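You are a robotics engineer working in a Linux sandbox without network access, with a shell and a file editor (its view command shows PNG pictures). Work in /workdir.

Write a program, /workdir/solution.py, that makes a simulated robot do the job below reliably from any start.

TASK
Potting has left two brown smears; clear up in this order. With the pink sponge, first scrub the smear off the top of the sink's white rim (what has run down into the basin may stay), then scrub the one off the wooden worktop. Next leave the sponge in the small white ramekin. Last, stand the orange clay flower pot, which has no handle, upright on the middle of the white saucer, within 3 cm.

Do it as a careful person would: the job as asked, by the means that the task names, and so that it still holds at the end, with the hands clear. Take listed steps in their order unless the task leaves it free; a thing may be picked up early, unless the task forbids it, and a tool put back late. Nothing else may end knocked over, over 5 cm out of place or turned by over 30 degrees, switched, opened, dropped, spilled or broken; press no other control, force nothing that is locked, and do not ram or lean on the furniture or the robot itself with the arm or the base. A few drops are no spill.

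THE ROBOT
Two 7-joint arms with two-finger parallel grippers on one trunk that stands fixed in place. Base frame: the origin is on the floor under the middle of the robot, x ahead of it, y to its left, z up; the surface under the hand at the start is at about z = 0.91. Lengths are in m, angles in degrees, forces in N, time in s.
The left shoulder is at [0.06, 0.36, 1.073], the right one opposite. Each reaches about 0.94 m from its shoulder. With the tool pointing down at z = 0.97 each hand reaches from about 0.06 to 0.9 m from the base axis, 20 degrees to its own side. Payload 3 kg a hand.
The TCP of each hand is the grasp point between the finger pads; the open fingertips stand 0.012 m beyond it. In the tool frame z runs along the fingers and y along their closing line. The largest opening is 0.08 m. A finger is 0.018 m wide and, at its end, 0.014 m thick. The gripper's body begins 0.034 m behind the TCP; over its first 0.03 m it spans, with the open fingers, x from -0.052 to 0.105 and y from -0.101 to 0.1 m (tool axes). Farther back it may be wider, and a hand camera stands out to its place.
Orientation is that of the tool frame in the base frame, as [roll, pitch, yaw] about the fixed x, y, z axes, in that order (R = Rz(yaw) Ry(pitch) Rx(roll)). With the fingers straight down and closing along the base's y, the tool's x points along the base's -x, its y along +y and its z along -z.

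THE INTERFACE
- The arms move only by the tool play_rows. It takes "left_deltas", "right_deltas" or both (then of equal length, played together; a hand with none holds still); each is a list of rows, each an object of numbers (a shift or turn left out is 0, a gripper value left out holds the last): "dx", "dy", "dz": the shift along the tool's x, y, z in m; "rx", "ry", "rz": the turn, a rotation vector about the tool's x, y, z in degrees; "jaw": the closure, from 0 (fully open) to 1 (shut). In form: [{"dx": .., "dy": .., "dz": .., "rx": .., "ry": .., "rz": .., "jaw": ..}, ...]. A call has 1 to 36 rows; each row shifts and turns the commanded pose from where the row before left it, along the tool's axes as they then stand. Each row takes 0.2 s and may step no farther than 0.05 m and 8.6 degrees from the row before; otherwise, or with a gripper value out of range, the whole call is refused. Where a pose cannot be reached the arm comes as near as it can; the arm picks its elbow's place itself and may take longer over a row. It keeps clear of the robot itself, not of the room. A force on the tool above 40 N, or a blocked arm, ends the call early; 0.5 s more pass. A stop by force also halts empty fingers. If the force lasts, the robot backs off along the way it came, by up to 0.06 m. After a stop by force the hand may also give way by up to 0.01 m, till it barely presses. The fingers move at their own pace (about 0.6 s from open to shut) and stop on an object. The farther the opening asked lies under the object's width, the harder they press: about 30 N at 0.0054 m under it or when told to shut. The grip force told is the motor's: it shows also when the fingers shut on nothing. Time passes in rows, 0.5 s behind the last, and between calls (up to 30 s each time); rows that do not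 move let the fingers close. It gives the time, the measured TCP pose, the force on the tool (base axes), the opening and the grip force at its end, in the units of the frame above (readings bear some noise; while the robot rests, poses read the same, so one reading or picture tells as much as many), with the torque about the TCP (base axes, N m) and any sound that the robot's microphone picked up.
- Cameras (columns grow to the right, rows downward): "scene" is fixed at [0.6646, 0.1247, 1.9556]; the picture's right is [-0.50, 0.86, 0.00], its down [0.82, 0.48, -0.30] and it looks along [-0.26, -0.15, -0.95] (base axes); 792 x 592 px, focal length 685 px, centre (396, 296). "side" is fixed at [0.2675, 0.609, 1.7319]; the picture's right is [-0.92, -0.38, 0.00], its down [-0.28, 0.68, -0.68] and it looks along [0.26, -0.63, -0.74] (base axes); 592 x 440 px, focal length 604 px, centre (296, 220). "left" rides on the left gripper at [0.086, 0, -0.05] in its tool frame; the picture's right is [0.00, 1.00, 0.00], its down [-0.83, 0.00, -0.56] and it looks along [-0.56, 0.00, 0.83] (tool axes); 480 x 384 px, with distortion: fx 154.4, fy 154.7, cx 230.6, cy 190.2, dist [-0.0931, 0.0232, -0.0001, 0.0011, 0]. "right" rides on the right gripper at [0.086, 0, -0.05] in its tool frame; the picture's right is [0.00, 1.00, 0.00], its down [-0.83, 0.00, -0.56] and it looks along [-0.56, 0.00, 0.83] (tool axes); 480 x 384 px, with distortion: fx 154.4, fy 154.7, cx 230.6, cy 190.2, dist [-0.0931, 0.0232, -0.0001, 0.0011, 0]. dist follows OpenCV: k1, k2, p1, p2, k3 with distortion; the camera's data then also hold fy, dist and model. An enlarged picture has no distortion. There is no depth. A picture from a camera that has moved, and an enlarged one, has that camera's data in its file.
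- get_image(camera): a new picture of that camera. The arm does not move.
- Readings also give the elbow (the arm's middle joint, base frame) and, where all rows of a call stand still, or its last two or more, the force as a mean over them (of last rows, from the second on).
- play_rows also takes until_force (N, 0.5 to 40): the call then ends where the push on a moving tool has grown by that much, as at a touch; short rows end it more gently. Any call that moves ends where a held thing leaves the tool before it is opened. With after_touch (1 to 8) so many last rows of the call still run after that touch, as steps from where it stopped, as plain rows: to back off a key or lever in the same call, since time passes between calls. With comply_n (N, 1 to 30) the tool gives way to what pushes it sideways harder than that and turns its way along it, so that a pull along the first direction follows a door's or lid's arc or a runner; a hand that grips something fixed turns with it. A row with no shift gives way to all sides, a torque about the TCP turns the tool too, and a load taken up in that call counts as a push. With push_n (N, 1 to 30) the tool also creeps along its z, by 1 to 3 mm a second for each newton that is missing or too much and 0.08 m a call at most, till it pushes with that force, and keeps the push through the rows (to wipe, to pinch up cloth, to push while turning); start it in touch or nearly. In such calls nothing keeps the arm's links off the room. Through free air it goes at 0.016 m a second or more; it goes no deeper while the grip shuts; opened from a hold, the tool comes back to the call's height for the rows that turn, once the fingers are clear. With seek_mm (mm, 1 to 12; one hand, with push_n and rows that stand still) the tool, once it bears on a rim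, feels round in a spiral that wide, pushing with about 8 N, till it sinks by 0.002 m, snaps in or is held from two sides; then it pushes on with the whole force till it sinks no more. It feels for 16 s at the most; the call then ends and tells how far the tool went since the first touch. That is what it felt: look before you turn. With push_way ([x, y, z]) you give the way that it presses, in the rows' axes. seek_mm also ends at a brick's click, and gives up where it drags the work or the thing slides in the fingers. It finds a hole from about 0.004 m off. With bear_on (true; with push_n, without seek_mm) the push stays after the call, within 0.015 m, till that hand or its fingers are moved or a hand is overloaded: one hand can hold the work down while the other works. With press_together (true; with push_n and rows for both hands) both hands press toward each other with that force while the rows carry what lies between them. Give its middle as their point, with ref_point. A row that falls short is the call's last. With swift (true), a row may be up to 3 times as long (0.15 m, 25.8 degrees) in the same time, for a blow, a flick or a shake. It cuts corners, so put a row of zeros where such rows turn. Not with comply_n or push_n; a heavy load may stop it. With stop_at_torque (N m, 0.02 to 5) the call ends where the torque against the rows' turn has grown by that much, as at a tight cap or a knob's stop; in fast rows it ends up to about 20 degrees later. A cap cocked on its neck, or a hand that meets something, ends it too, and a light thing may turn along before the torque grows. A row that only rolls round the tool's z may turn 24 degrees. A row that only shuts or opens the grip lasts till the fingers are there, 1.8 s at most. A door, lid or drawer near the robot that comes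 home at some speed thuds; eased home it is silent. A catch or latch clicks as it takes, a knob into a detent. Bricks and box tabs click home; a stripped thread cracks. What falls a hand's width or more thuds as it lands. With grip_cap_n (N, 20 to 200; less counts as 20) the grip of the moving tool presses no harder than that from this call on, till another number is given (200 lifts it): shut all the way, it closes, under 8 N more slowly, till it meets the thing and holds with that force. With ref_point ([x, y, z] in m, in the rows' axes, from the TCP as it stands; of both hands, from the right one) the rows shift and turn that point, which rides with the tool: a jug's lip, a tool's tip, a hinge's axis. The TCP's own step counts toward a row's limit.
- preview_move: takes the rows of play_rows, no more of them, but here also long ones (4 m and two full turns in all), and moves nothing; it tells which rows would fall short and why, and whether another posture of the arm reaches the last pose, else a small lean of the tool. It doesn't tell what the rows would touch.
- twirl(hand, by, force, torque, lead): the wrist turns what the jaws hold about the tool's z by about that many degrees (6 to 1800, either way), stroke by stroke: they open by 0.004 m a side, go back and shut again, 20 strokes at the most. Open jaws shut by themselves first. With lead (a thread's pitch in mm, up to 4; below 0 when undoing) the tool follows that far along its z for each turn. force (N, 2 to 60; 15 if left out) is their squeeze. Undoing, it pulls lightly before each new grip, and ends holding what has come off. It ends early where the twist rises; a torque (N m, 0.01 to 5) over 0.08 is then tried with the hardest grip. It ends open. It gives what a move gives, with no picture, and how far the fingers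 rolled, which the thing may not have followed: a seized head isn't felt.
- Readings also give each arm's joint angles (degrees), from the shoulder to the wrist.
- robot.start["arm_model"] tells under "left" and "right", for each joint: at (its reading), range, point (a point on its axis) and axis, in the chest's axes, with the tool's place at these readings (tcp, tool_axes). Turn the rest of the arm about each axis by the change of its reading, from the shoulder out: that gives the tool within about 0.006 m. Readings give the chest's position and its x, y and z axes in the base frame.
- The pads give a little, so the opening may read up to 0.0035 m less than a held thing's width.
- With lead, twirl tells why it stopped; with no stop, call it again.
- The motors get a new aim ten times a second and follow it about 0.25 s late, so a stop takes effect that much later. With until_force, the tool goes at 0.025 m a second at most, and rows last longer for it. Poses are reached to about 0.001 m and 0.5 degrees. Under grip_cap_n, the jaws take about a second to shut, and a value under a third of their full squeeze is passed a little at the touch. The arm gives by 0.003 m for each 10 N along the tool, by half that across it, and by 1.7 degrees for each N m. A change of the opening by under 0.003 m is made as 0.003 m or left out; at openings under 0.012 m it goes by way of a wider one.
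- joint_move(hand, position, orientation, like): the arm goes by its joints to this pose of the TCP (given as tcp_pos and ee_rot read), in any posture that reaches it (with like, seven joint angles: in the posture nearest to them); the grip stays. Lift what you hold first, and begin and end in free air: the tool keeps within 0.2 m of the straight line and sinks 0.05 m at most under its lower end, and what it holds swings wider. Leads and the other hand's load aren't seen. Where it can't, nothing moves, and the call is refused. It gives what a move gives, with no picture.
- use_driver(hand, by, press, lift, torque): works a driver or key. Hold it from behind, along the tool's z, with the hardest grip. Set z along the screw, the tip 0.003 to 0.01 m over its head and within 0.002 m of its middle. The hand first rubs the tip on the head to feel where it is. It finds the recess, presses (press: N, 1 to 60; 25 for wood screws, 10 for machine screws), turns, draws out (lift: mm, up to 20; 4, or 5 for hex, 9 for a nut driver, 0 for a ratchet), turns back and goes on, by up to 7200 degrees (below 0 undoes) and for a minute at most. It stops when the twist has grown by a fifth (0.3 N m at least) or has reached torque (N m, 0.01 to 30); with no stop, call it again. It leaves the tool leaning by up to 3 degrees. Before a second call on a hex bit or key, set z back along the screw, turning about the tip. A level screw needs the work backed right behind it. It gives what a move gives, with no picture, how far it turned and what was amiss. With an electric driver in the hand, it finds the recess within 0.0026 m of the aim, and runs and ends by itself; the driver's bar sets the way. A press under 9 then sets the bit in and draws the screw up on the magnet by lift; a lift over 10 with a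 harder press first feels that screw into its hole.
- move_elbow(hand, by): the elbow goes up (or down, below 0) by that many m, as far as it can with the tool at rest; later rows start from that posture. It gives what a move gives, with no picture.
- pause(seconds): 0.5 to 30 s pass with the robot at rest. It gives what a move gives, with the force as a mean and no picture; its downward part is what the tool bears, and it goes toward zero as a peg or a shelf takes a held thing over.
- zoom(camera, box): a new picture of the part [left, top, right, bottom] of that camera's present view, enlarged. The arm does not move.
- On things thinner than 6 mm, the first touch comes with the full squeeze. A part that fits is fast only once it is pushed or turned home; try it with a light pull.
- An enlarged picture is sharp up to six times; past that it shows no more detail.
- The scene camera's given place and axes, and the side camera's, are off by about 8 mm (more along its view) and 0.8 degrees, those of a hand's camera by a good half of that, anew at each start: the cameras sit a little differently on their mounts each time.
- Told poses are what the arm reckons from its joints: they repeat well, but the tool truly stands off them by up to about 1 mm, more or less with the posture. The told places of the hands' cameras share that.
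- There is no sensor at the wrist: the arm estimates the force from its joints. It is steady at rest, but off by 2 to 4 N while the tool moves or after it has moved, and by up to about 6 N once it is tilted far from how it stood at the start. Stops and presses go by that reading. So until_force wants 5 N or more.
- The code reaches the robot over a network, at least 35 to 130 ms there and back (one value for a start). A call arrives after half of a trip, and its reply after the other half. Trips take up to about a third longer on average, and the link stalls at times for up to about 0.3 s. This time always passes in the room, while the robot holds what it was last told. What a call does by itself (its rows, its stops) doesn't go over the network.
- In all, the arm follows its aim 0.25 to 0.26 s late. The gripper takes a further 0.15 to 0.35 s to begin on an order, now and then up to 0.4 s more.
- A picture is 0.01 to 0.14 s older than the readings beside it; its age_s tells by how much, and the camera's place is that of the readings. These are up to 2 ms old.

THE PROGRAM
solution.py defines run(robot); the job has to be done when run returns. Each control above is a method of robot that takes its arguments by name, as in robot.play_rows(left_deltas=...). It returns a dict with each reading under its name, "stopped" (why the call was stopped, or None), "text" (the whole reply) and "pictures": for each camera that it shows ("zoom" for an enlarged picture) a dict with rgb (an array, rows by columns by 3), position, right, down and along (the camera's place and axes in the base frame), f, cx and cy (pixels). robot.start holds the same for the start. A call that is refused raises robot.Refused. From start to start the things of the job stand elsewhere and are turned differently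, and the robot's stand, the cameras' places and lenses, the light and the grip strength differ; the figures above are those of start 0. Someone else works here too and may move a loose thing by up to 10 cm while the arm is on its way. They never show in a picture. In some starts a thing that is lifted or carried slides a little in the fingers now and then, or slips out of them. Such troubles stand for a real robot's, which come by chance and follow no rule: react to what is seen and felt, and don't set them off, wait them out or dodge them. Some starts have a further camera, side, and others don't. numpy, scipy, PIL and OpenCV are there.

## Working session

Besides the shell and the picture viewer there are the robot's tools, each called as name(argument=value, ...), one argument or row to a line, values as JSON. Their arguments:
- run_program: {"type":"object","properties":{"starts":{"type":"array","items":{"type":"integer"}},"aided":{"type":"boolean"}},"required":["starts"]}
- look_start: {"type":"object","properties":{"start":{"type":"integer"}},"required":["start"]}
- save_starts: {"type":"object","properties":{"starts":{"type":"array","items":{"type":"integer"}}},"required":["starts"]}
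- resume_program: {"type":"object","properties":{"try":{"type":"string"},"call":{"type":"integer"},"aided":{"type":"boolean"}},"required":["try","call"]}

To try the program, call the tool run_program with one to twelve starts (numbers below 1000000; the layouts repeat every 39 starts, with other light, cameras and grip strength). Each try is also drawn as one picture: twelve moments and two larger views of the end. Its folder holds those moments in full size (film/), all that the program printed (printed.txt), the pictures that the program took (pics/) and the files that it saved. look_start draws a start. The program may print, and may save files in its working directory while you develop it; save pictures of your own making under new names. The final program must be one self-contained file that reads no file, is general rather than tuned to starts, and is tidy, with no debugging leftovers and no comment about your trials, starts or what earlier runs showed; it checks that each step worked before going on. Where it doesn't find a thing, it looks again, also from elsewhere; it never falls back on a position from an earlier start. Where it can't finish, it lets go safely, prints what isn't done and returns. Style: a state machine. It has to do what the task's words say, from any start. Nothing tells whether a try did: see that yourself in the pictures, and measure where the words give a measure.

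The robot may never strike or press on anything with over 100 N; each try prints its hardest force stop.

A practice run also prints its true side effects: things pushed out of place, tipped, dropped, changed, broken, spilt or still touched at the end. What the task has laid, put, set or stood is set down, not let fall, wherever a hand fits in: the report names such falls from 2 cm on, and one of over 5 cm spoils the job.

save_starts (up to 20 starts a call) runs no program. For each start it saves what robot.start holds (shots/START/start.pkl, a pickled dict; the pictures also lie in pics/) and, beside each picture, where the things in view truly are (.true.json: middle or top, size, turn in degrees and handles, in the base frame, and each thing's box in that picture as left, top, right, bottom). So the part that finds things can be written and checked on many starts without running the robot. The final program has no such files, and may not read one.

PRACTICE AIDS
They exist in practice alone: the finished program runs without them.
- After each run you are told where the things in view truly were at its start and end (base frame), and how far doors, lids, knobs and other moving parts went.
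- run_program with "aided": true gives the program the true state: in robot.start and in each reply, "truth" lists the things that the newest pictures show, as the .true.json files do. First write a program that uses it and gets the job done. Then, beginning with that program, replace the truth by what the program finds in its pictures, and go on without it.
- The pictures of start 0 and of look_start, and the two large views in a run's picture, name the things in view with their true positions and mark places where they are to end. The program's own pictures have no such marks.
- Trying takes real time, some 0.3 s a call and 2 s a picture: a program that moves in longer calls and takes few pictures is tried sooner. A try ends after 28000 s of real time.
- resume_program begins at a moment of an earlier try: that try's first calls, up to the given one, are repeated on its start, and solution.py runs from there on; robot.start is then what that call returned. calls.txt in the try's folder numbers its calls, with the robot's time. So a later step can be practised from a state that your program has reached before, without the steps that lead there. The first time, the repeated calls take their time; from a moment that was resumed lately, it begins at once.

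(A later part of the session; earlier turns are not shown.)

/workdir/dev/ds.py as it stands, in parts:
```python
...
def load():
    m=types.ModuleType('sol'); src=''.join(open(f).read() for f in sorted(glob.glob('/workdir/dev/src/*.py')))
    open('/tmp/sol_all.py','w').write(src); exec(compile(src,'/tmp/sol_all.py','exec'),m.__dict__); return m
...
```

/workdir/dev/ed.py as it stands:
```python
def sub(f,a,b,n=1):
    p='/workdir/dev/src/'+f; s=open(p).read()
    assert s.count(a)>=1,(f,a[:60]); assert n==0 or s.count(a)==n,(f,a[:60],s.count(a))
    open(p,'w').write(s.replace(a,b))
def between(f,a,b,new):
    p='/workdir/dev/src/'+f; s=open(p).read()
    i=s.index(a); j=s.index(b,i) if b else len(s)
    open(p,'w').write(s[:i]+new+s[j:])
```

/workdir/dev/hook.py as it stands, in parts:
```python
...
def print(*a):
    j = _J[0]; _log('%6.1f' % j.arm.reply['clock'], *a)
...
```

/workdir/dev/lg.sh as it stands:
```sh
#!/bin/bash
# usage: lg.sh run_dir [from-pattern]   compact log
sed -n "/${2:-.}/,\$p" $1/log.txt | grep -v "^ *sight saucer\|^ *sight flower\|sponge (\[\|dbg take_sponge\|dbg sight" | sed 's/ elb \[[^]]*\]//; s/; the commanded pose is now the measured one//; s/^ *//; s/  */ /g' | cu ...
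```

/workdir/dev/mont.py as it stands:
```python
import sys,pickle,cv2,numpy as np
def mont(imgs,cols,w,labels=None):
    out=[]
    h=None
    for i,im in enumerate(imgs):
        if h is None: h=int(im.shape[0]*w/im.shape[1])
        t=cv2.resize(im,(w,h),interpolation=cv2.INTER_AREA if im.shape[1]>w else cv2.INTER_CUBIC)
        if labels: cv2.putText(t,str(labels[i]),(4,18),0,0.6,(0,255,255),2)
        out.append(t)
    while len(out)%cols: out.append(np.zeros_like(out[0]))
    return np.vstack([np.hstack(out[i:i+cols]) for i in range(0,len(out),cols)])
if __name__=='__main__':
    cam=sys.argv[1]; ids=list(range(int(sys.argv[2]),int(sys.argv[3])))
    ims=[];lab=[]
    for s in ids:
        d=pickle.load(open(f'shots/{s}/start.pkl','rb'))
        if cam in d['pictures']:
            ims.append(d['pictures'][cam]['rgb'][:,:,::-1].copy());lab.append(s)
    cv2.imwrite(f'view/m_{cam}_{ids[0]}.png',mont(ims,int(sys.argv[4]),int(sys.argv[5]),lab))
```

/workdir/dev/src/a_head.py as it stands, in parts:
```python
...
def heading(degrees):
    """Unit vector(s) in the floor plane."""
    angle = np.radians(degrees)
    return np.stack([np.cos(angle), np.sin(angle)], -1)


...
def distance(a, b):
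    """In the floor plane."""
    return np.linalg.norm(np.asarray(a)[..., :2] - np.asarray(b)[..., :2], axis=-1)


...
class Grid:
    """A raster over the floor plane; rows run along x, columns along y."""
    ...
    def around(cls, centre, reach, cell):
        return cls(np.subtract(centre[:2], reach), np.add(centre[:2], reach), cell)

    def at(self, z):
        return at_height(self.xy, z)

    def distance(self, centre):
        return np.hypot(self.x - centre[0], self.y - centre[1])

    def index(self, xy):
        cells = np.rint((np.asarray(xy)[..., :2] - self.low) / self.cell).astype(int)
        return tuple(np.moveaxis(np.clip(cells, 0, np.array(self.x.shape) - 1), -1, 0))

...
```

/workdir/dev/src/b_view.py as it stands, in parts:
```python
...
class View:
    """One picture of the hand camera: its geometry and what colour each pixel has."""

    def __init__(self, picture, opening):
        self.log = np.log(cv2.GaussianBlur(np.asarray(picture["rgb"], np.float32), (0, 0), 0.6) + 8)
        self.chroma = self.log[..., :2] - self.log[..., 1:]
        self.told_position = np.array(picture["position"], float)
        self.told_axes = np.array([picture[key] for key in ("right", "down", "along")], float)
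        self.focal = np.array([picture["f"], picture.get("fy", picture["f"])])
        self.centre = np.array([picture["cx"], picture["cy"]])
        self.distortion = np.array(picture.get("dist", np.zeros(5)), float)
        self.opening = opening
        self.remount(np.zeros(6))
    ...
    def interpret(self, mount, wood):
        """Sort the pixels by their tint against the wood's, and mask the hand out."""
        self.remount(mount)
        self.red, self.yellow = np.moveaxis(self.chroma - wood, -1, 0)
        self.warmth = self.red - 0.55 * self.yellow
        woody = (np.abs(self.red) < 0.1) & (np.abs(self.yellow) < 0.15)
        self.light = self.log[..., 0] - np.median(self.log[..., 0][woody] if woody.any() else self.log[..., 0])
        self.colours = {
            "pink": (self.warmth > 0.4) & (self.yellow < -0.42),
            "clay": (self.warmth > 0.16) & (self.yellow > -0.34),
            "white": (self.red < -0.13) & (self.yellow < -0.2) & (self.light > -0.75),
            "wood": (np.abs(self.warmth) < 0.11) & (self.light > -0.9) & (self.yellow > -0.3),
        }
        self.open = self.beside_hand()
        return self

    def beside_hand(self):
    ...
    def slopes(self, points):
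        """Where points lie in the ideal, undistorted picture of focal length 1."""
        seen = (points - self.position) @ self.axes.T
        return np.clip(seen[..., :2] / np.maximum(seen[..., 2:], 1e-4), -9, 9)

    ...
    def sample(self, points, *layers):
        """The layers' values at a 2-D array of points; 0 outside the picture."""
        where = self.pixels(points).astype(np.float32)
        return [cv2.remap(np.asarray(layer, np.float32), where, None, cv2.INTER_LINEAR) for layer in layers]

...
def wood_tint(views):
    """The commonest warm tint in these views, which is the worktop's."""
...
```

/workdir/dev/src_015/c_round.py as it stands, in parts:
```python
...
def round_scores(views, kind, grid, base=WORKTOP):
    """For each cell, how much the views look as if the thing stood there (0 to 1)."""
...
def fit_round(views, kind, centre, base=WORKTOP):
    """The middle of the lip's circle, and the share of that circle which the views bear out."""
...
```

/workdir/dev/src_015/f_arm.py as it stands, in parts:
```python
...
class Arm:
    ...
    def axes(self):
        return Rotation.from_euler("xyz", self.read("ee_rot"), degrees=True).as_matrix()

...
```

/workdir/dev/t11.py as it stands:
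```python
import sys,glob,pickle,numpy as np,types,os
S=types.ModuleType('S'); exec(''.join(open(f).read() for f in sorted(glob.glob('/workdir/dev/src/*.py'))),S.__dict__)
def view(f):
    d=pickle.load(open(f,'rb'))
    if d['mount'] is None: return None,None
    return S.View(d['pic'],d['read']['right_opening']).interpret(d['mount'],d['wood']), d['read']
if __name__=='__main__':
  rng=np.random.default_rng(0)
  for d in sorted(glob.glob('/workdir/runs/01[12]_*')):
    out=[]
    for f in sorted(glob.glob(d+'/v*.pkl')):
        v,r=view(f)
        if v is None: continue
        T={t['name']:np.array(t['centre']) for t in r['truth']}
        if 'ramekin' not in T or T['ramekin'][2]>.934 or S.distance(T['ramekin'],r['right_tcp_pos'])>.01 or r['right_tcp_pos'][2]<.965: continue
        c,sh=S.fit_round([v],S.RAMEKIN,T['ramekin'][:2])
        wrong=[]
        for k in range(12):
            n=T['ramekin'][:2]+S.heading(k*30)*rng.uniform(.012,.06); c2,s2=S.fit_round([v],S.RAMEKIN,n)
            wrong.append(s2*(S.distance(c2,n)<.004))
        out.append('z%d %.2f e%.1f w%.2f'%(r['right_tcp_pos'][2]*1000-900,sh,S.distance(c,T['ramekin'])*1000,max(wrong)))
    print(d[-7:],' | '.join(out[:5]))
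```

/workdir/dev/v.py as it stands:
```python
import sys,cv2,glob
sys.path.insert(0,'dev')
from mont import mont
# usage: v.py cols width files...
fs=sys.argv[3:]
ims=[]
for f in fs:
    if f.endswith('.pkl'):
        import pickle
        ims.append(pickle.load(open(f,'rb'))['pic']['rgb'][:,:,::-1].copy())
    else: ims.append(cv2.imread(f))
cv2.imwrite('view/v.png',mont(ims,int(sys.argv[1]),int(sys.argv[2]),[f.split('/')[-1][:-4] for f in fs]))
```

```bash
cd /workdir && dev/lg.sh runs/016_start30 TAKE_SPONGE | grep -v "dbg\|sight" | cut -c1-170 | head -64; echo; dev/lg.sh runs/016_start23 LEAVE_SPONGE | cut -c1-170 | head -24
```

```text
21.2 TAKE_SPONGE
pic 7 [0.439, -0.153, 1.04, -29.7, 0.0] op 0.08 gf 0.1 F [-0.6 1. 0.5] 
28.6 setback: there is no room for the hand
28.6 RECOVER
30.3 TAKE_POT
pic 8 [0.437, -0.294, 1.059, -59.801, -0.2] op 0.0355 gf 0.1 F [ 0.2 2.8 -0.5] 
pic 9 [0.404, -0.194, 1.011, 0.012, 21.901] op 0.0355 gf 0.1 F [0.9 1.2 0.6] 
pic 10 [0.404, -0.194, 0.979, 0.025, 21.9] op 0.0355 gf 0.2 F [ 0. 1.4 -0.1] 
pic 11 [0.404, -0.195, 0.993, 0.063, 22.103] op 0.008 gf 20.1 F [ 1.1 1.5 -2.6] er pot[0.404, -0.233, 0.961] tilt 4
46.1 SET_POT_ASIDE
pic 12 [0.532, -0.211, 0.996, 0.1, 22.2] op 0.008 gf 20.2 F [-0.3 0.6 -3. ] er pot[0.533, -0.249, 0.964] tilt 4
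STOP stopped in row 11 (right hand): the force on the tool changed by as much as was asked; the commanded pose now lies on the row's line, as far along as the tool got [ 
pic 13 [0.565, -0.19, 1.06, 60.1, 0.0] op 0.0358 gf 0.1 F [-0.9 1.4 0.4] er pot[0.533, -0.249, 0.95]
61.2 TAKE_SPONGE
pic 14 [0.413, -0.062, 1.04, 59.999, 0.1] op 0.0358 gf 0.1 F [ 1.2 1.1 -0.3] 
64.2 setback: the flower pot has moved
64.2 RECOVER
65.8 TAKE_SPONGE
pic 15 [0.414, -0.176, 1.039, -60.0, -0.2] op 0.0358 gf 0.0 F [1.5 2.2 0.4] 
pic 16 [0.367, -0.12, 0.966, -0.3, -0.1] op 0.0781 gf 0.0 F [0.9 0.7 1.8] 
pic 17 [0.367, -0.119, 0.936, -0.3, -0.0] op 0.0781 gf 0.0 F [1.4 2. 1.4] 
pic 18 [0.368, -0.119, 0.949, -0.299, 0.3] op 0.0477 gf 2.0 F [-0.1 1.8 -0.9] sponge[0.382, -0.12, 0.931]
82.1 LAY_SPONGE_DOWN
pic 19 [0.334, -0.128, 0.952, 14.399, 0.4] op 0.0477 gf 2.7 F [1.9 2.4 1.2] sponge[0.347, -0.125, 0.934]
90.0 TAKE_SPONGE
pic 20 [0.381, -0.182, 1.04, -59.7, -0.2] op 0.08 gf 0.1 F [-0.6 2. 0.3] sponge[0.346, -0.125, 0.923]
93.0 setback: the flower pot has moved
93.0 RECOVER
94.6 TAKE_SPONGE
pic 21 [0.38, -0.181, 1.04, -60.1, 0.0] op 0.08 gf 0.1 F [ 0.3 1.4 -0.6] 
pic 22 [0.346, -0.124, 0.966, -75.8, -0.0] op 0.0579 gf 0.0 F [ 1.1 0.6 -0.1] 
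pic 23 [0.347, -0.123, 0.936, -75.8, -0.0] op 0.0579 gf 0.0 F [1.1 0.6 0.5] 
pic 24 [0.347, -0.124, 0.95, -75.8, -0.0] op 0.0256 gf 4.1 F [ 0.9 1.2 -0.8] sponge[0.347, -0.125, 0.933]
107.1 SCRUB_RIM
pic 25 [0.332, -0.035, 0.972, -90.2, -0.3] op 0.0253 gf 5.1 F [ 1.1 0.1 -0.1] sponge[0.332, -0.036, 0.955]
pic 26 [0.332, -0.099, 0.985, -89.8, 0.0] op 0.0253 gf 4.7 F [-0.6 1.9 -0.7] sponge[0.331, -0.1, 0.968]
131.4 SCRUB_WORKTOP
pic 27 [0.286, -0.233, 0.951, 29.9, 0.1] op 0.0253 gf 4.7 F [ 1. 2.5 -0.1] sponge[0.287, -0.233, 0.933]
pic 28 [0.348, -0.262, 0.979, -29.9, -0.1] op 0.0253 gf 4.7 F [ 0.9 0.8 -0.4] sponge[0.348, -0.263, 0.962]
167.9 LEAVE_SPONGE
pic 29 [0.46, -0.121, 1.0, -74.5, -0.2] op 0.0253 gf 4.5 F [ 0.1 0.5 -1. ] sponge[0.461, -0.121, 0.983]
pic 30 [0.463, -0.121, 0.987, -75.301, -0.2] op 0.0253 gf 4.4 F [ 0.6 1.1 -0.4] sponge[0.463, -0.122, 0.97]
pic 31 [0.462, -0.121, 0.97, -74.799, 0.4] op 0.0256 gf 4.8 F [0.3 3.2 2.7] sponge[0.462, -0.122, 0.956]
182.3 PRESS_SPONGE_IN
pic 32 [0.466, -0.131, 1.0, -74.9, 0.1] op 0.0 gf 16.0 F [1.6 2. 0.3] sponge[0.463, -0.125, 0.948]
192.6 CHECK_SPONGE
pic 33 [0.496, -0.176, 1.025, -60.2, 0.3] op 0.0 gf 15.9 F [0.1 1.1 0.4] sponge[0.461, -0.117, 0.933]
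194.5 TAKE_POT
pic 34 [0.527, -0.236, 1.06, -59.6, -0.2] op 0.0358 gf 0.1 F [0.4 1.6 0.3] 
pic 35 [0.52, -0.209, 1.011, 19.9, 21.9] op 0.0358 gf 0.1 F [1.4 0.9 1.4] 
pic 36 [0.519, -0.209, 0.98, 19.9, 22.0] op 0.0358 gf 0.0 F [ 3.5 1.2 -0.1] 
pic 37 [0.519, -0.209, 0.994, 20.063, 22.103] op 0.0038 gf 20.0 F [ 0.8 1.2 -3.7] er pot[0.534, -0.243, 0.962] tilt 4
210.6 STAND_POT
pic 38 [0.666, -0.19, 1.015, 20.037, 21.9] op 0.0038 gf 20.2 F [ 1.1 2.3 -1.6] er pot[0.68, -0.225, 0.983] tilt 3
pic 39 [0.664, -0.196, 1.004, 20.089, 21.801] op 0.0038 gf 20.1 F [ 1.9 1.9 -1. ] er pot[0.679, -0.231, 0.973] tilt 3
pic 40 [0.665, -0.196, 0.999, 20.051, 21.801] op 0.0038 gf 19.6 F [ 2.2 1.9 -0.9] er pot[0.679, -0.231, 0.968] tilt 3
STOP stopped in row 8 (right hand): the force on the tool changed by as much as was asked; the commanded pose now lies on the row's line, as far along as the tool got [ 0
224.5 CHECK_POT
pic 41 [0.746, -0.229, 1.11, 0.201, -0.1] op 0.0362 gf 0.0 F [ 0.6 1.5 -1.2] er pot[0.679, -0.229, 0.959] tilt 1
226.7 the pot stands 1 mm off the saucer's middle
230.9 done: scrub the smear off the sink's rim
230.9 done: scrub the smear off the worktop
230.9 done: leave the sponge in the ramekin
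230.9 done: stand the flower pot on the saucer

100.2 LEAVE_SPONGE
pic 15 [0.491, -0.096, 0.999, -90.201, -0.2] op 0.0246 gf 4.9 F [ 0.3 -1.2 -0.9] sponge[0.49, -0.097, 0.982]
dbg check_load 0.9836121543188802
sight ramekin ([0.5656, -0.1251], 'err', [1.6, -1.1])
107.4 setback: the ramekin has moved
107.4 RECOVER
pic 16 [0.49, -0.096, 1.009, -90.6, -0.1] op 0.0246 gf 4.1 F [-0.5 -1.9 -0.9] sponge[0.49, -0.097, 0.991]
dbg check_load 0.9777853725222146
sight ramekin ([0.5655, -0.1249], 'err', [1.5, -0.9])
108.3 LEAVE_SPONGE
pic 17 [0.565, -0.128, 0.999, -105.1, 0.1] op 0.0246 gf 4.8 F [-0.6 -1.4 0. ] sponge[0.565, -0.13, 0.982]
dbg check_load 0.9700639085099226
sight ramekin ([0.5654, -0.1252], 'err', [1.4, -1.2])
sight ramekin ([0.5654, -0.1252], 'err', [1.4, -1.2])
pic 18 [0.564, -0.127, 0.988, -105.1, 0.1] op 0.0246 gf 4.7 F [-0.4 -1.9 -0.8] sponge[0.564, -0.129, 0.97]
dbg check_load 0.9513317987504111
sight ramekin ([0.5654, -0.1251], 'err', [1.4, -1.1])
sight ramekin ([0.5654, -0.1251], 'err', [1.4, -1.1])
pic 19 [0.565, -0.128, 0.969, -105.099, -0.3] op 0.0246 gf 5.0 F [-1.2 -0.4 0.6] sponge[0.564, -0.13, 0.956] amekin[0.564, -0.127, 0.933]
sight ramekin ([0.5651, -0.1276], 'err', [1.1, -0.6])
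120.3 PRESS_SPONGE_IN
pic 20 [0.562, -0.14, 0.998, -105.202, -0.4] op 0.0 gf 30.1 F [-0.4 -0.4 -0.8] sponge[0.562, -0.131, 0.947]
sight ramekin ([0.5651, -0.1273], 'err', [1.1, -0.3])
sight ramekin ([0.5651, -0.1273], 'err', [1.1, -0.3])
```

```bash
cd /workdir && cat > dev/t19.py <<'E'
import sys,glob; sys.path.insert(0,'/workdir/dev')
from t11 import *
rows=[]
for d in sys.argv[1:]:
    for f in sorted(glob.glob(d+'/v*.pkl')):
        v,r=view(f)
        if v is None: continue
        for t in r['truth']:
            k={'saucer':S.SAUCER,'ramekin':S.RAMEKIN,'flower pot':S.POT}.get(t['name'])
            if k is None or abs(t['foot_top_z'][0]-.91)>.002: continue
            c=np.array(t['centre'][:2]); depth=v.position[2]-.91-k.height; dist=S.distance(c,v.position)
            if depth<.02 or dist>3.5*depth: continue
            e,sh=S.fit_round([v],k,c)
            sc=S.round_scores([v],k,g:=S.Grid.around(c,.1,.002)); b=np.unravel_index(np.argmax(sc),sc.shape)
            e2,sh2=S.fit_round([v],k,g.xy[b])
            rows.append((['saucer','ramekin','flower pot'].index(t['name']),dist/depth,dist,1000*S.distance(e,c),sh,sc[b],1000*S.distance(e2,c),sh2,depth))
R=np.array(rows); np.save('/tmp/R.npy',R)
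for k,n in enumerate(['saucer','ramekin','pot']):
    for lo,hi in ((0,.5),(.5,1),(1,1.4),(1.4,1.8),(1.8,2.2),(2.2,2.8),(2.8,3.5)):
        m=(R[:,0]==k)&(R[:,1]>=lo)&(R[:,1]<hi)
        if m.sum():
            ok=m&(R[:,5]>.5)&(R[:,7]>.25)
            print(n,lo,hi,'n',m.sum(),'still %.2f'%((R[m,4]>.45)&(R[m,3]<4)).mean(),'found %.2f'%(ok.sum()/m.sum()),'err',np.round(np.percentile(R[ok,6],[50,90,100]),1) if ok.any() else '')
E
python3 dev/t19.py runs/016_*
```

```text
saucer 0 0.5 n 11 still 1.00 found 0.18 err [1.3 1.9 2. ]
saucer 0.5 1 n 3 still 1.00 found 0.67 err [1.7 1.8 1.8]
saucer 1 1.4 n 47 still 1.00 found 0.74 err [1.6 7.8 8.1]
saucer 1.4 1.8 n 22 still 0.91 found 1.00 err [2.4 3.9 6.2]
saucer 1.8 2.2 n 28 still 0.29 found 0.89 err [ 3.9  6.5 10.6]
saucer 2.2 2.8 n 29 still 0.48 found 0.90 err [ 4.4  8.1 11.3]
saucer 2.8 3.5 n 15 still 0.13 found 0.53 err [ 4.4  8.  11. ]
ramekin 0 0.5 n 16 still 1.00 found 1.00 err [1.3 2.  2.4]
ramekin 0.5 1 n 68 still 0.75 found 0.81 err [  1.4   2.4 100.1]
ramekin 1 1.4 n 35 still 0.77 found 0.80 err [  1.7 100.7 120.3]
ramekin 1.4 1.8 n 15 still 0.40 found 0.47 err [1.4 2.4 2.5]
ramekin 1.8 2.2 n 17 still 0.41 found 0.35 err [1.5 2.6 3.1]
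ramekin 2.2 2.8 n 25 still 0.52 found 0.60 err [ 2.2  3.7 92.4]
ramekin 2.8 3.5 n 34 still 0.47 found 0.56 err [ 2.4  4.7 86.7]
pot 0 0.5 n 9 still 1.00 found 1.00 err [1.2 1.4 1.6]
pot 0.5 1 n 5 still 1.00 found 1.00 err [0.6 0.9 1. ]
pot 1 1.4 n 6 still 0.50 found 0.83 err [0.6 1.3 1.5]
pot 1.4 1.8 n 7 still 0.71 found 0.86 err [1.  1.1 1.1]
pot 1.8 2.2 n 21 still 0.71 found 0.86 err [1.1 1.6 2.2]
pot 2.2 2.8 n 10 still 0.70 found 0.90 err [1.2 1.9 3. ]
pot 2.8 3.5 n 22 still 0.50 found 0.73 err [1.3 2.9 4.3]
```

```bash
cd /workdir && cat > dev/t20.py <<'E'
# when did the mover act?  distance of the TCP to the thing before / at the first picture that shows it moved
import sys,glob,pickle,numpy as np
for d in sorted(glob.glob('/workdir/runs/01[1-9]_*')+glob.glob('/workdir/runs/0[2-9]*')):
    last={}; dmin={}; prev=None
    for f in sorted(glob.glob(d+'/v*.pkl')):
        r=pickle.load(open(f,'rb'))['read']; p=np.array(r['right_tcp_pos'])
        for t in r.get('truth') or []:
            n=t['name']
            if n not in('saucer','ramekin','flower pot','pink sponge'): continue
            c=np.array(t['centre'])
            if n in last and np.linalg.norm((c-last[n][0])[:2])>.015 and abs(c[2]-last[n][0][2])<.002 and abs(c[2]-{'saucer':.92,'ramekin':.933,'flower pot':.95,'pink sponge':.923}[n])<.002 and not(n=='pink sponge' and last[n][2]):
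                print(d[-11:],f[-7:-4],n,'by',np.round((c-last[n][0])[:2],3),'last seen t=%.0f now t=%.0f'%(last[n][1],r['clock']),'nearest before %.2f now %.2f'%(dmin[n],np.linalg.norm(p-last[n][0])),'op',r['right_opening'])
            last[n]=(c,r['clock'],c[2]>.926 or (n in last and last[n][2]))
        for n in last: dmin[n]=min(dmin.get(n,9),np.linalg.norm(p-last[n][0]))
E
python3 dev/t20.py
```

```text
011_start34 019 ramekin by [ 0.001 -0.03 ] last seen t=106 now t=108 nearest before 0.04 now 0.04 op 0.0249
/011_start5 008 ramekin by [ 0.051 -0.016] last seen t=27 now t=36 nearest before 0.12 now 0.13 op 0.058
/011_start5 021 ramekin by [ 0.002 -0.019] last seen t=119 now t=133 nearest before 0.04 now 0.13 op 0.0123
/014_start5 021 flower pot by [-0.079  0.   ] last seen t=134 now t=140 nearest before 0.11 now 0.07 op 0.036
015_start30 007 flower pot by [-0.053 -0.01 ] last seen t=19 now t=27 nearest before 0.26 now 0.13 op 0.08
015_start30 008 flower pot by [-0.02  -0.003] last seen t=27 now t=30 nearest before 0.16 now 0.13 op 0.08
016_start23 008 ramekin by [ 0.075 -0.031] last seen t=27 now t=37 nearest before 0.12 now 0.12 op 0.0581
016_start25 010 ramekin by [ 0.058 -0.07 ] last seen t=32 now t=37 nearest before 0.12 now 0.11 op 0.08
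```

View /workdir/runs/016_start25/film.png

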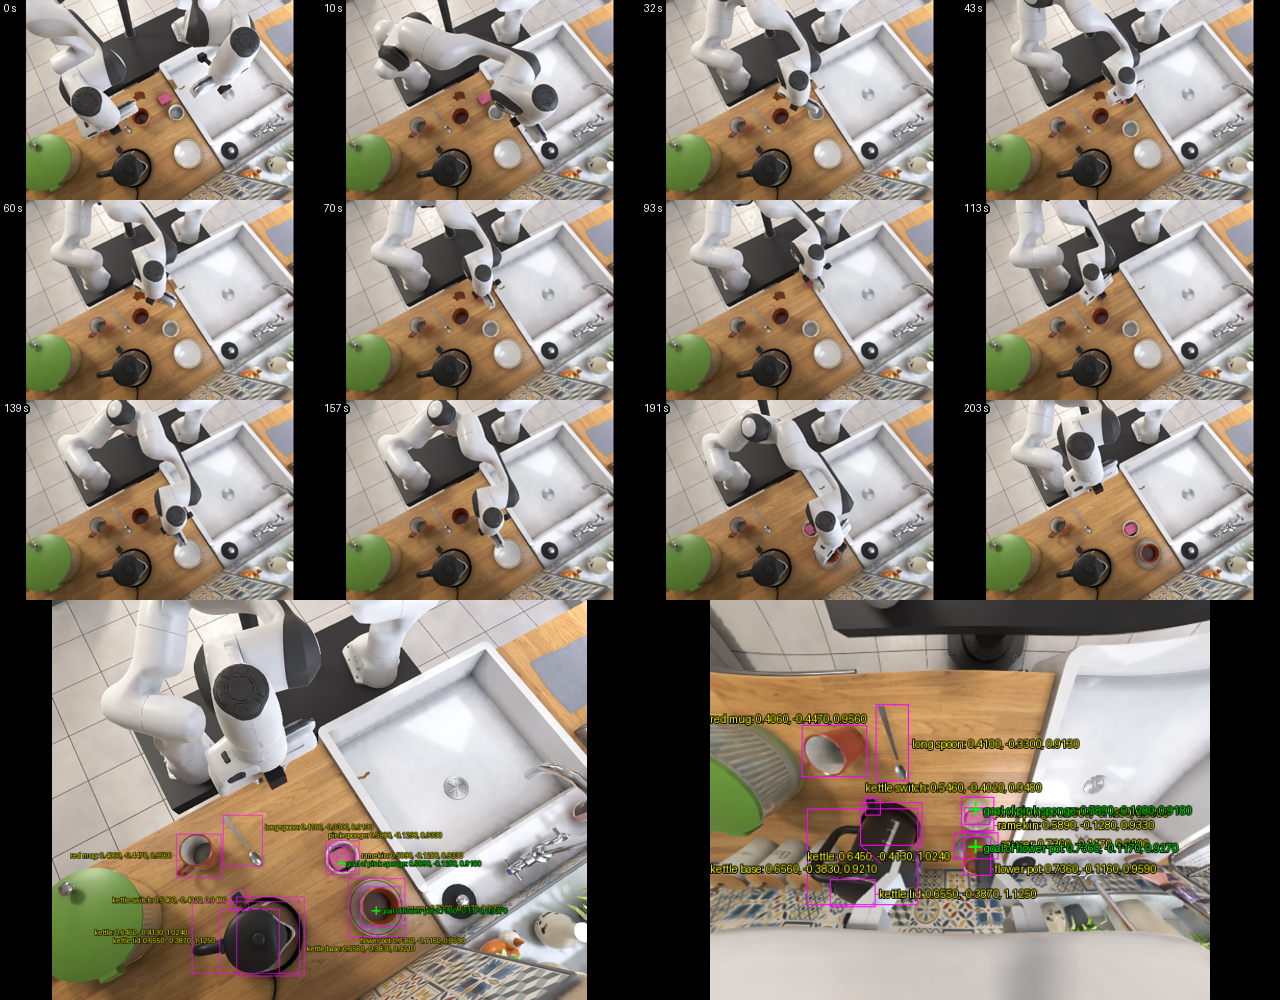

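```bash
cd /workdir && python3 - <<'E'
import pickle,numpy as np
np.set_printoptions(precision=2,suppress=True,linewidth=150)
for s in range(0,40,3):
    d=pickle.load(open('shots/%d/start.pkl'%s,'rb')); p=d['pictures']['scene']
    print(s,np.array(p['position']),np.array(p['along']),np.array(p['right']),round(p['f']),p['rgb'].shape,p.get('dist'),list(d['pictures']))
E
python3 dev/v.py 4 380 shots/{1,7,12,16,22,30,33,38}/pics/*scene.png
```

```text
0 [0.66 0.12 1.96] [-0.26 -0.15 -0.95] [-0.5   0.86  0.  ] 685 (592, 792, 3) None ['scene', 'right', 'left', 'side']
3 [0.55 0.02 1.92] [-0.21 -0.05 -0.98] [-0.23  0.97  0.  ] 594 (592, 792, 3) None ['scene', 'right', 'left', 'side']
6 [ 0.66 -0.1   1.92] [-0.28  0.02 -0.96] [0.07 1.   0.  ] 558 (592, 792, 3) None ['scene', 'right', 'left', 'side']
9 [ 0.2  -0.02  1.9 ] [ 0.26 -0.01 -0.97] [-0.02 -1.    0.  ] 558 (592, 792, 3) None ['scene', 'right', 'left', 'side']
12 [ 0.21 -0.1   1.95] [ 0.26  0.07 -0.96] [ 0.24 -0.97  0.  ] 530 (592, 792, 3) None ['scene', 'right', 'left', 'side']
15 [0.35 0.06 1.98] [ 0.03 -0.13 -0.99] [-0.98 -0.19  0.  ] 657 (592, 792, 3) None ['scene', 'right', 'left', 'side']
18 [ 0.62 -0.08  1.96] [-0.2   0.03 -0.98] [0.13 0.99 0.  ] 538 (592, 792, 3) None ['scene', 'right', 'left', 'side']
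21 [ 0.61 -0.17  1.94] [-0.23  0.14 -0.96] [0.51 0.86 0.  ] 575 (592, 792, 3) None ['scene', 'right', 'left', 'side']
24 [0.11 0.01 1.88] [ 0.29 -0.09 -0.95] [-0.3  -0.96  0.  ] 601 (592, 792, 3) None ['scene', 'right', 'left', 'side']
27 [ 0.18 -0.25  1.9 ] [ 0.24  0.24 -0.94] [ 0.7  -0.71  0.  ] 703 (592, 792, 3) None ['scene', 'right', 'left', 'side']
30 [ 0.08 -0.12  1.89] [ 0.33  0.05 -0.94] [ 0.14 -0.99  0.  ] 597 (592, 792, 3) None ['scene', 'right', 'left', 'side']
33 [ 0.58 -0.08  1.96] [-0.15  0.01 -0.99] [0.06 1.   0.  ] 583 (592, 792, 3) None ['scene', 'right', 'left', 'side']
36 [ 0.47 -0.29  1.96] [-0.06  0.27 -0.96] [0.97 0.23 0.  ] 726 (592, 792, 3) None ['scene', 'right', 'left', 'side']
39 [0.65 0.12 1.95] [-0.25 -0.15 -0.96] [-0.53  0.85  0.  ] 691 (592, 792, 3) None ['scene', 'right', 'left', 'side']
```

View /workdir/view/v.png

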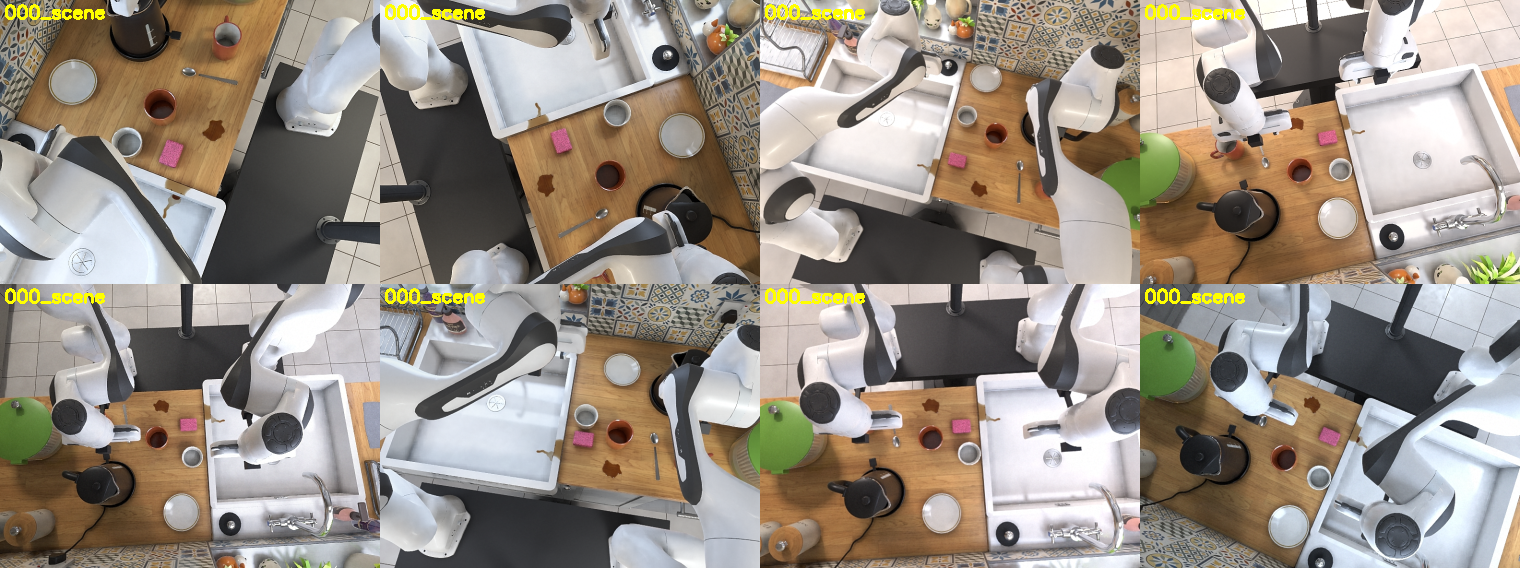

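```bash
cd /workdir && python3 - <<'E'
import sys; sys.path.insert(0,'/workdir/dev')
from ed import *
sub('b_view.py','''    """One picture of the hand camera: its geometry and what colour each pixel has."""

    def __init__(self, picture, opening):
''','''    """One picture: its geometry and what colour each pixel has. `opening` is given for the hand camera's."""

    def __init__(self, picture, opening=None):
''')
sub('b_view.py','''        self.open = self.beside_hand()
''','''        self.open = np.ones(woody.shape, bool) if self.opening is None else self.beside_hand()
''')
E
cat > dev/t21.py <<'E'
import sys,glob,json; sys.path.insert(0,'/workdir/dev')
from t11 import *
for s in range(40):
    d=pickle.load(open('shots/%d/start.pkl'%s,'rb'))
    T={t['name']:np.array(t['centre'][:2]) for t in json.load(open(glob.glob('shots/%d/pics/*scene.true.json'%s)[0]))['things']}
    v=S.View(d['pictures']['scene']); w=S.wood_tint([v]); v.interpret(np.zeros(6),w)
    o=[];txt=''
    for k in (S.SAUCER,S.POT,S.RAMEKIN):
        g=S.Grid.around(T[k.name],.18,.002); sc=S.round_scores([v],k,g); near=g.distance(T[k.name])<.04
        b=np.unravel_index(np.argmax(sc*near),sc.shape); e,sh=S.fit_round([v],k,g.xy[b]); o.append(e-T[k.name])
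        far=~near&(g.xy[...,1]<T['pink sponge'][1]+.05)
        for k2 in (S.SAUCER,S.POT,S.RAMEKIN):
            if k2 is not k and k2.colour==k.colour: far&=g.distance(T[k2.name])>k.radius+k2.radius-.01
        txt+=' %s %.2f/%.2f sh%.2f'%(k.name[:3],sc[b],sc[far].max(),sh)
    o=np.array(o); m=np.median(o,0)
    print(s,np.round(w,2),txt,'shift',np.round(m*1000),'res',np.round(np.linalg.norm(o-m,axis=1)*1000,1))
E
python3 dev/t21.py
```

```text
0 [0.29 0.41]  sau 0.89/0.29 sh0.68 flo 0.87/0.55 sh1.00 ram 0.93/0.06 sh1.00 shift [-1.  7.] res [3.7 1.7 0.4]
1 [0.26 0.43]  sau 0.69/0.81 sh0.90 flo 0.78/0.52 sh0.62 ram 0.77/0.28 sh0.85 shift [ 26. -22.] res [6.  1.9 0. ]
2 [0.27 0.41]  sau 0.93/0.23 sh1.00 flo 0.69/0.17 sh0.82 ram 0.96/0.17 sh0.87 shift [-12.  15.] res [0.3 1.5 1.2]
3 [0.34 0.46]  sau 0.91/0.15 sh1.00 flo 0.86/0.09 sh1.00 ram 0.95/0.09 sh1.00 shift [ 2. -2.] res [0.4 0.8 0.7]
4 [0.24 0.38]  sau 0.80/0.24 sh0.65 flo 0.57/0.09 sh0.55 ram 0.94/0.10 sh1.00 shift [ 5. 20.] res [7.5 6.4 0. ]
5 [0.36 0.5 ]  sau 0.88/0.10 sh1.00 flo 0.77/0.08 sh0.85 ram 0.92/0.10 sh1.00 shift [-3.  4.] res [1.4 3.5 2.5]
6 [0.28 0.44]  sau 0.95/0.10 sh1.00 flo 0.88/0.15 sh0.95 ram 0.82/0.09 sh0.88 shift [7. 2.] res [3.5 1.5 1.7]
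7 [0.28 0.42]  sau 0.87/0.36 sh1.00 flo 0.88/0.16 sh0.80 ram 0.90/0.12 sh1.00 shift [19.  2.] res [1.6 1.8 0.7]
8 [0.26 0.35]  sau 0.87/0.14 sh1.00 flo 0.57/0.09 sh1.00 ram 0.94/0.52 sh1.00 shift [11. -3.] res [2.3 0.7 0.7]
9 [0.28 0.46]  sau 0.92/0.15 sh1.00 flo 0.93/0.25 sh0.77 ram 0.94/0.10 sh1.00 shift [-1. -8.] res [1.8 0.9 2.1]
10 [0.32 0.48]  sau 0.93/0.17 sh1.00 flo 0.97/0.16 sh1.00 ram 0.97/0.15 sh1.00 shift [ -3. -16.] res [1.4 0.9 0. ]
11 [0.32 0.47]  sau 0.92/0.20 sh1.00 flo 0.96/0.31 sh1.00 ram 0.95/0.06 sh0.97 shift [ 4. -1.] res [0.5 0.5 0.9]
12 [0.33 0.48]  sau 0.92/0.38 sh1.00 flo 0.91/0.45 sh1.00 ram 0.96/0.12 sh0.97 shift [-8. -7.] res [1.4 0.8 1.2]
13 [0.29 0.41]  sau 0.88/0.52 sh0.80 flo 0.59/0.12 sh1.00 ram 0.94/0.19 sh1.00 shift [-12.   9.] res [3.7 0.8 0. ]
14 [0.29 0.42]  sau 0.90/0.45 sh1.00 flo 0.69/0.25 sh1.00 ram 0.97/0.35 sh1.00 shift [-3.  9.] res [2.1 2.1 0.4]
15 [0.25 0.4 ]  sau 0.90/0.48 sh1.00 flo 0.90/0.32 sh1.00 ram 0.96/0.07 sh1.00 shift [ 2. -4.] res [0.5 1.2 0.4]
16 [0.32 0.44]  sau 0.87/0.19 sh1.00 flo 0.67/0.15 sh0.95 ram 0.96/0.11 sh1.00 shift [-16.   2.] res [1.2 0.1 0. ]
17 [0.34 0.49]  sau 0.94/0.49 sh1.00 flo 0.56/0.14 sh0.93 ram 0.92/0.08 sh1.00 shift [-11.   5.] res [1.3 1.9 0.1]
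18 [0.27 0.42]  sau 0.91/0.48 sh1.00 flo 0.81/0.22 sh1.00 ram 0.95/0.07 sh1.00 shift [7. 6.] res [1.7 1.2 0.3]
19 [0.25 0.4 ]  sau 0.87/0.40 sh1.00 flo 0.96/0.14 sh0.88 ram 0.71/0.14 sh0.82 shift [ 7. -9.] res [1.6 0.5 0.6]
20 [0.3  0.42]  sau 0.93/0.21 sh1.00 flo 0.71/0.11 sh1.00 ram 0.65/0.21 sh0.63 shift [-1.  4.] res [3.7 1.9 1.1]
21 [0.24 0.35]  sau 0.85/0.30 sh1.00 flo 0.67/0.15 sh0.92 ram 0.85/0.11 sh0.97 shift [ -2. -15.] res [2.7 2.2 0.1]
22 [0.29 0.42]  sau 0.91/0.50 sh1.00 flo 0.86/0.33 sh0.98 ram 0.96/0.17 sh1.00 shift [ -2. -20.] res [1.7 1.5 0.5]
23 [0.31 0.48]  sau 0.88/0.28 sh1.00 flo 0.97/0.47 sh0.97 ram 0.98/0.12 sh1.00 shift [-6.  1.] res [0.7 1.7 0.7]
24 [0.26 0.42]  sau 0.95/0.13 sh1.00 flo 0.93/0.49 sh0.98 ram 0.91/0.10 sh1.00 shift [-1. 10.] res [0.2 2.3 1.1]
25 [0.29 0.4 ]  sau 0.87/0.17 sh1.00 flo 0.61/0.11 sh0.77 ram 0.95/0.30 sh1.00 shift [-9.  7.] res [3.5 2.  0. ]
26 [0.3  0.44]  sau 0.93/0.16 sh1.00 flo 0.95/0.65 sh1.00 ram 0.90/0.15 sh0.93 shift [15. -5.] res [3.6 1.8 0. ]
27 [0.31 0.45]  sau 0.85/0.39 sh0.57 flo 0.97/0.23 sh1.00 ram 0.70/0.25 sh0.80 shift [-4. -1.] res [4.7 1.6 0. ]
28 [0.21 0.39]  sau 0.86/0.49 sh0.97 flo 0.51/0.04 sh1.00 ram 0.95/0.08 sh1.00 shift [-9.  1.] res [2.1 0.6 0.9]
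29 [0.28 0.43]  sau 0.89/0.38 sh0.75 flo 0.95/0.36 sh1.00 ram 0.78/0.11 sh0.85 shift [-3.  7.] res [2.8 1.5 0. ]
30 [0.26 0.42]  sau 0.92/0.12 sh1.00 flo 0.96/0.19 sh1.00 ram 0.96/0.10 sh1.00 shift [-2. -2.] res [2.2 1.5 1.2]
31 [0.26 0.42]  sau 0.94/0.13 sh1.00 flo 0.96/0.41 sh1.00 ram 0.93/0.06 sh1.00 shift [ 7. -4.] res [1.2 0.9 1.6]
32 [0.25 0.36]  sau 0.81/0.37 sh1.00 flo 0.96/0.19 sh0.80 ram 0.84/0.40 sh1.00 shift [ 5. 13.] res [1.9 3.7 0.7]
33 [0.31 0.41]  sau 0.89/0.24 sh0.57 flo 0.48/0.11 sh1.00 ram 0.93/0.12 sh1.00 shift [-10. -12.] res [2.9 1.6 1.7]
34 [0.31 0.48]  sau 0.92/0.43 sh1.00 flo 0.96/0.56 sh1.00 ram 0.96/0.06 sh1.00 shift [7. 4.] res [0.8 0.6 0.3]
35 [0.26 0.43]  sau 0.92/0.41 sh0.57 flo 0.96/0.14 sh0.67 ram 0.97/0.08 sh0.93 shift [6. 6.] res [4.1 5.1 1.6]
36 [0.29 0.41]  sau 0.86/0.42 sh1.00 flo 0.53/0.18 sh0.72 ram 0.72/0.28 sh0.88 shift [ 4. 12.] res [1.6 0.  0. ]
37 [0.27 0.38]  sau 0.84/0.16 sh1.00 flo 0.76/0.21 sh0.92 ram 0.89/0.09 sh1.00 shift [4. 8.] res [0.8 0.8 0.8]
38 [0.22 0.37]  sau 0.94/0.26 sh1.00 flo 0.80/0.18 sh0.98 ram 0.91/0.47 sh1.00 shift [10. 13.] res [0.6 0.5 0. ]
39 [0.27 0.39]  sau 0.84/0.14 sh0.75 flo 0.83/0.32 sh1.00 ram 0.94/0.07 sh1.00 shift [8. 9.] res [2.3 1.2 0. ]
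```

```bash
cd /workdir && cat > dev/t22.py <<'E'
import sys,glob; sys.path.insert(0,'/workdir/dev')
from t11 import *
K={'saucer':S.SAUCER,'ramekin':S.RAMEKIN,'flower pot':S.POT}
def vac(v,k,c,base=.91):
    g=S.Grid.around(c,k.radius,.003); inner=g.distance(c)<.85*k.radius-.008
    z=base+max(k.height*.5,.009)
    pts=g.at(z)
    front=((pts-v.position)@v.axes[2]>.02)&(np.linalg.norm(v.slopes(pts),axis=-1)<2.2)
    seen,wood=v.sample(pts,v.open,v.colours['wood']&v.open)
    return (wood*front)[inner].mean(),(seen*front)[inner].mean()
rng=np.random.default_rng(0)
still={n:[] for n in K}; moved={n:[] for n in K}
for d in sys.argv[1:]:
    T={}; 
    for f in sorted(glob.glob(d+'/v*.pkl')):
        r=pickle.load(open(f,'rb'))['read']
        old=dict(T)
        for t in r['truth']:
            if t['name'] in K: T[t['name']]=t
        v,r=view(f)
        if v is None: continue
        for n,t in T.items():
            if abs(t['foot_top_z'][0]-.91)>.002: continue
            c=np.array(t['centre'][:2]); w,s=vac(v,K[n],c)
            still[n].append((w,s,d[-8:]+f[-8:-4]))
            if n in old and S.distance(c,old[n]['centre'])>.015 and old[n]['foot_top_z'][0]<.912: print('real move',d[-8:],f[-8:],n,np.round(vac(v,K[n],np.array(old[n]['centre'][:2])),2))
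            if r['right_tcp_pos'][2]<1.0 and r['right_tcp_pos'][0]<T['ramekin']['centre'][0]-.05:
                moved[n].append(vac(v,K[n],c+S.heading(rng.uniform(0,360))*rng.uniform(.04,.1)))
for n in K:
    s=sorted(still[n])[::-1]; print(n,'false',[(round(float(a),2),c) for a,b,c in s[:6]],len(s))
    m=np.array(moved[n]); print('   fake moves n',len(m),'caught',(m[:,0]>.2).mean(),'in view',(m[:,1]>.3).mean())
E
python3 dev/t22.py runs/016_* runs/015_start30 runs/014_start5 runs/011_start5
```

```text
real move _start23 v008.pkl ramekin [0.96 0.96]
real move _start25 v010.pkl ramekin [0.96 1.  ]
real move _start30 v007.pkl flower pot [0.61 1.  ]
real move _start30 v008.pkl flower pot [0.08 1.  ]
real move 4_start5 v021.pkl flower pot [0. 1.]
real move 1_start5 v008.pkl ramekin [0.98 1.  ]
real move 1_start5 v021.pkl ramekin [0.04 1.  ]
saucer false [(0.2, '_start30v017'), (0.2, '_start30v025'), (0.2, '_start30v022'), (0.2, '_start30v024'), (0.15, '4_start5v013'), (0.12, '6_start5v022')] 404
   fake moves n 166 caught 0.1144578313253012 in view 0.26506024096385544
ramekin false [(1.0, '_start21v028'), (1.0, '6_start5v023'), (1.0, '_start27v023'), (1.0, '_start21v027'), (0.99, '_start17v023'), (0.97, '6_start5v021')] 404
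   fake moves n 166 caught 0.39759036144578314 in view 0.5903614457831325
flower pot false [(0.04, '_start21v018'), (0.02, '_start21v009'), (0.0, '_start30v054'), (0.0, '_start30v050'), (0.0, '_start30v047'), (0.0, '_start30v043')] 342
   fake moves n 156 caught 0.21794871794871795 in view 0.33974358974358976
```

```bash
cd /workdir && cat > dev/t23.py <<'E'
# drift of held things in the tool frame (mm), per hold
import sys,glob,pickle,numpy as np
from scipy.spatial.transform import Rotation as R
for d in sys.argv[1:]:
    out=[]; ref=None
    for f in sorted(glob.glob(d+'/v*.pkl')):
        r=pickle.load(open(f,'rb'))['read']; op=r['right_opening']
        if r['right_grip_force']<.7 or op<.001: ref=None; continue
        n='flower pot' if op<.012 else 'pink sponge'
        t=[t for t in r.get('truth') or [] if t['name']==n]
        if not t: continue
        p=(np.array(t[0]['centre'])-r['right_tcp_pos'])@R.from_euler('xyz',r['right_ee_rot'],degrees=True).as_matrix()*1000
        if ref is None: ref=p; out.append('|'+n[:3]+(' op%.1f gf%.0f t%s'%(op*1000,r['right_grip_force'],t[0].get('tilt')) if op<.012 else '')); continue
        out.append('%.0f'%np.linalg.norm(p-ref)+('t%s'%t[0].get('tilt') if op<.012 else ''))
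    print(d[-11:],' '.join(out))
E
python3 dev/t23.py runs/016_* runs/015_start{14,24,34,8,13,26} runs/014_* runs/013_*
```

```text
016_start12 |pin 1 1 1 1 1 1 4 |flo op3.7 gf37 t4 0t3 1t3 1t3
016_start14 |pin 1 |pin 1 1 1 1 1 1 3 |flo op4.6 gf45 t4 1t4 1t4 1t5
016_start17 |pin 1 1 2 0 1 2 3 |flo op6.5 gf29 t4 1t4 1t4 0t4
016_start18 |pin 1 1 1 1 1 0 3 |flo op3.7 gf25 t4 1t3 1t3 2t3
016_start21 |pin 0 |pin 1 1 1 1 0 1 3 |flo op6.6 gf25 t5 0t4 1t4 1t4
016_start22 |pin 1 1 1 1 2 1 3 |flo op7.6 gf27 t4 1t4 2t3 3t3
016_start23 |pin 1 1 0 1 1 1 1 1 4 |flo op3.5 gf38 t4 0t3 1t3 0t3
016_start25 |pin 0 |pin 1 1 1 1 1 1 4 |flo op3.8 gf40 t4 1t3 1t3 1t3
016_start27 |pin 2 1 1 1 0 1 3 |flo op3.7 gf37 t4 1t4 1t3 1t4
/016_start3 |pin 1 1 1 1 0 0 4 |flo op4.1 gf29 t5 7t4 7t4 7t4
016_start30 |flo op8.0 gf20 t4 1t4 |pin 1 |pin 1 0 1 1 1 1 3 |flo op3.8 gf20 t4 1t3 1t3 1t3
/016_start5 |pin 0 1 0 1 1 1 3 |flo op8.5 gf22 t4 1t4 1t4 0t4
015_start14 |pin 1 |pin 0 |pin 1 |pin 1 |pin 1 |pin 2 1 1 1 1 1 3 |flo op5.0 gf45 t4 6t4 6t3 6t4
015_start24 |pin 0 |pin 1 1 1 1 1 1 4 |flo op3.7 gf33 t4 8t10 7t10 8t10
015_start34 |pin 1 2 1 0 2 1 4 |flo op3.6 gf30 t4 0t3 1t3 1t3
/015_start8 |pin 0 1 0 1 0 1 4 |flo op3.8 gf28 t4 1t4 1t4 1t4
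015_start13 |pin 1 |pin 1 1 1 1 1 1 4 |flo op7.0 gf39 t4 1t4 1t4 0t4
015_start26 |pin 1 |pin 1 1 1 0 1 0 4 |flo op3.7 gf29 t4 1t3 1t3 1t3
/014_start0 |pin 1 1 1 1 2 1 3 |flo op7.7 gf30 t4 0t4 1t4 1t4
014_start20 |pin 1 |pin 1 0 1 1 1 1 4 |flo op3.6 gf42 t4 1t3 1t3 1t3
014_start34 |pin 1 0 1 1 1 1 4 |flo op3.6 gf30 t4 1t3 0t3 0t3
/014_start5 |pin 1 1 1 1 1 1 3
/013_start1 |pin 0 1
013_start15 |pin 1 1
013_start16 |pin 1 1 |pin
/013_start4 |pin 1 1
/013_start6 |pin 1 1
/013_start7 |pin 0 0
```

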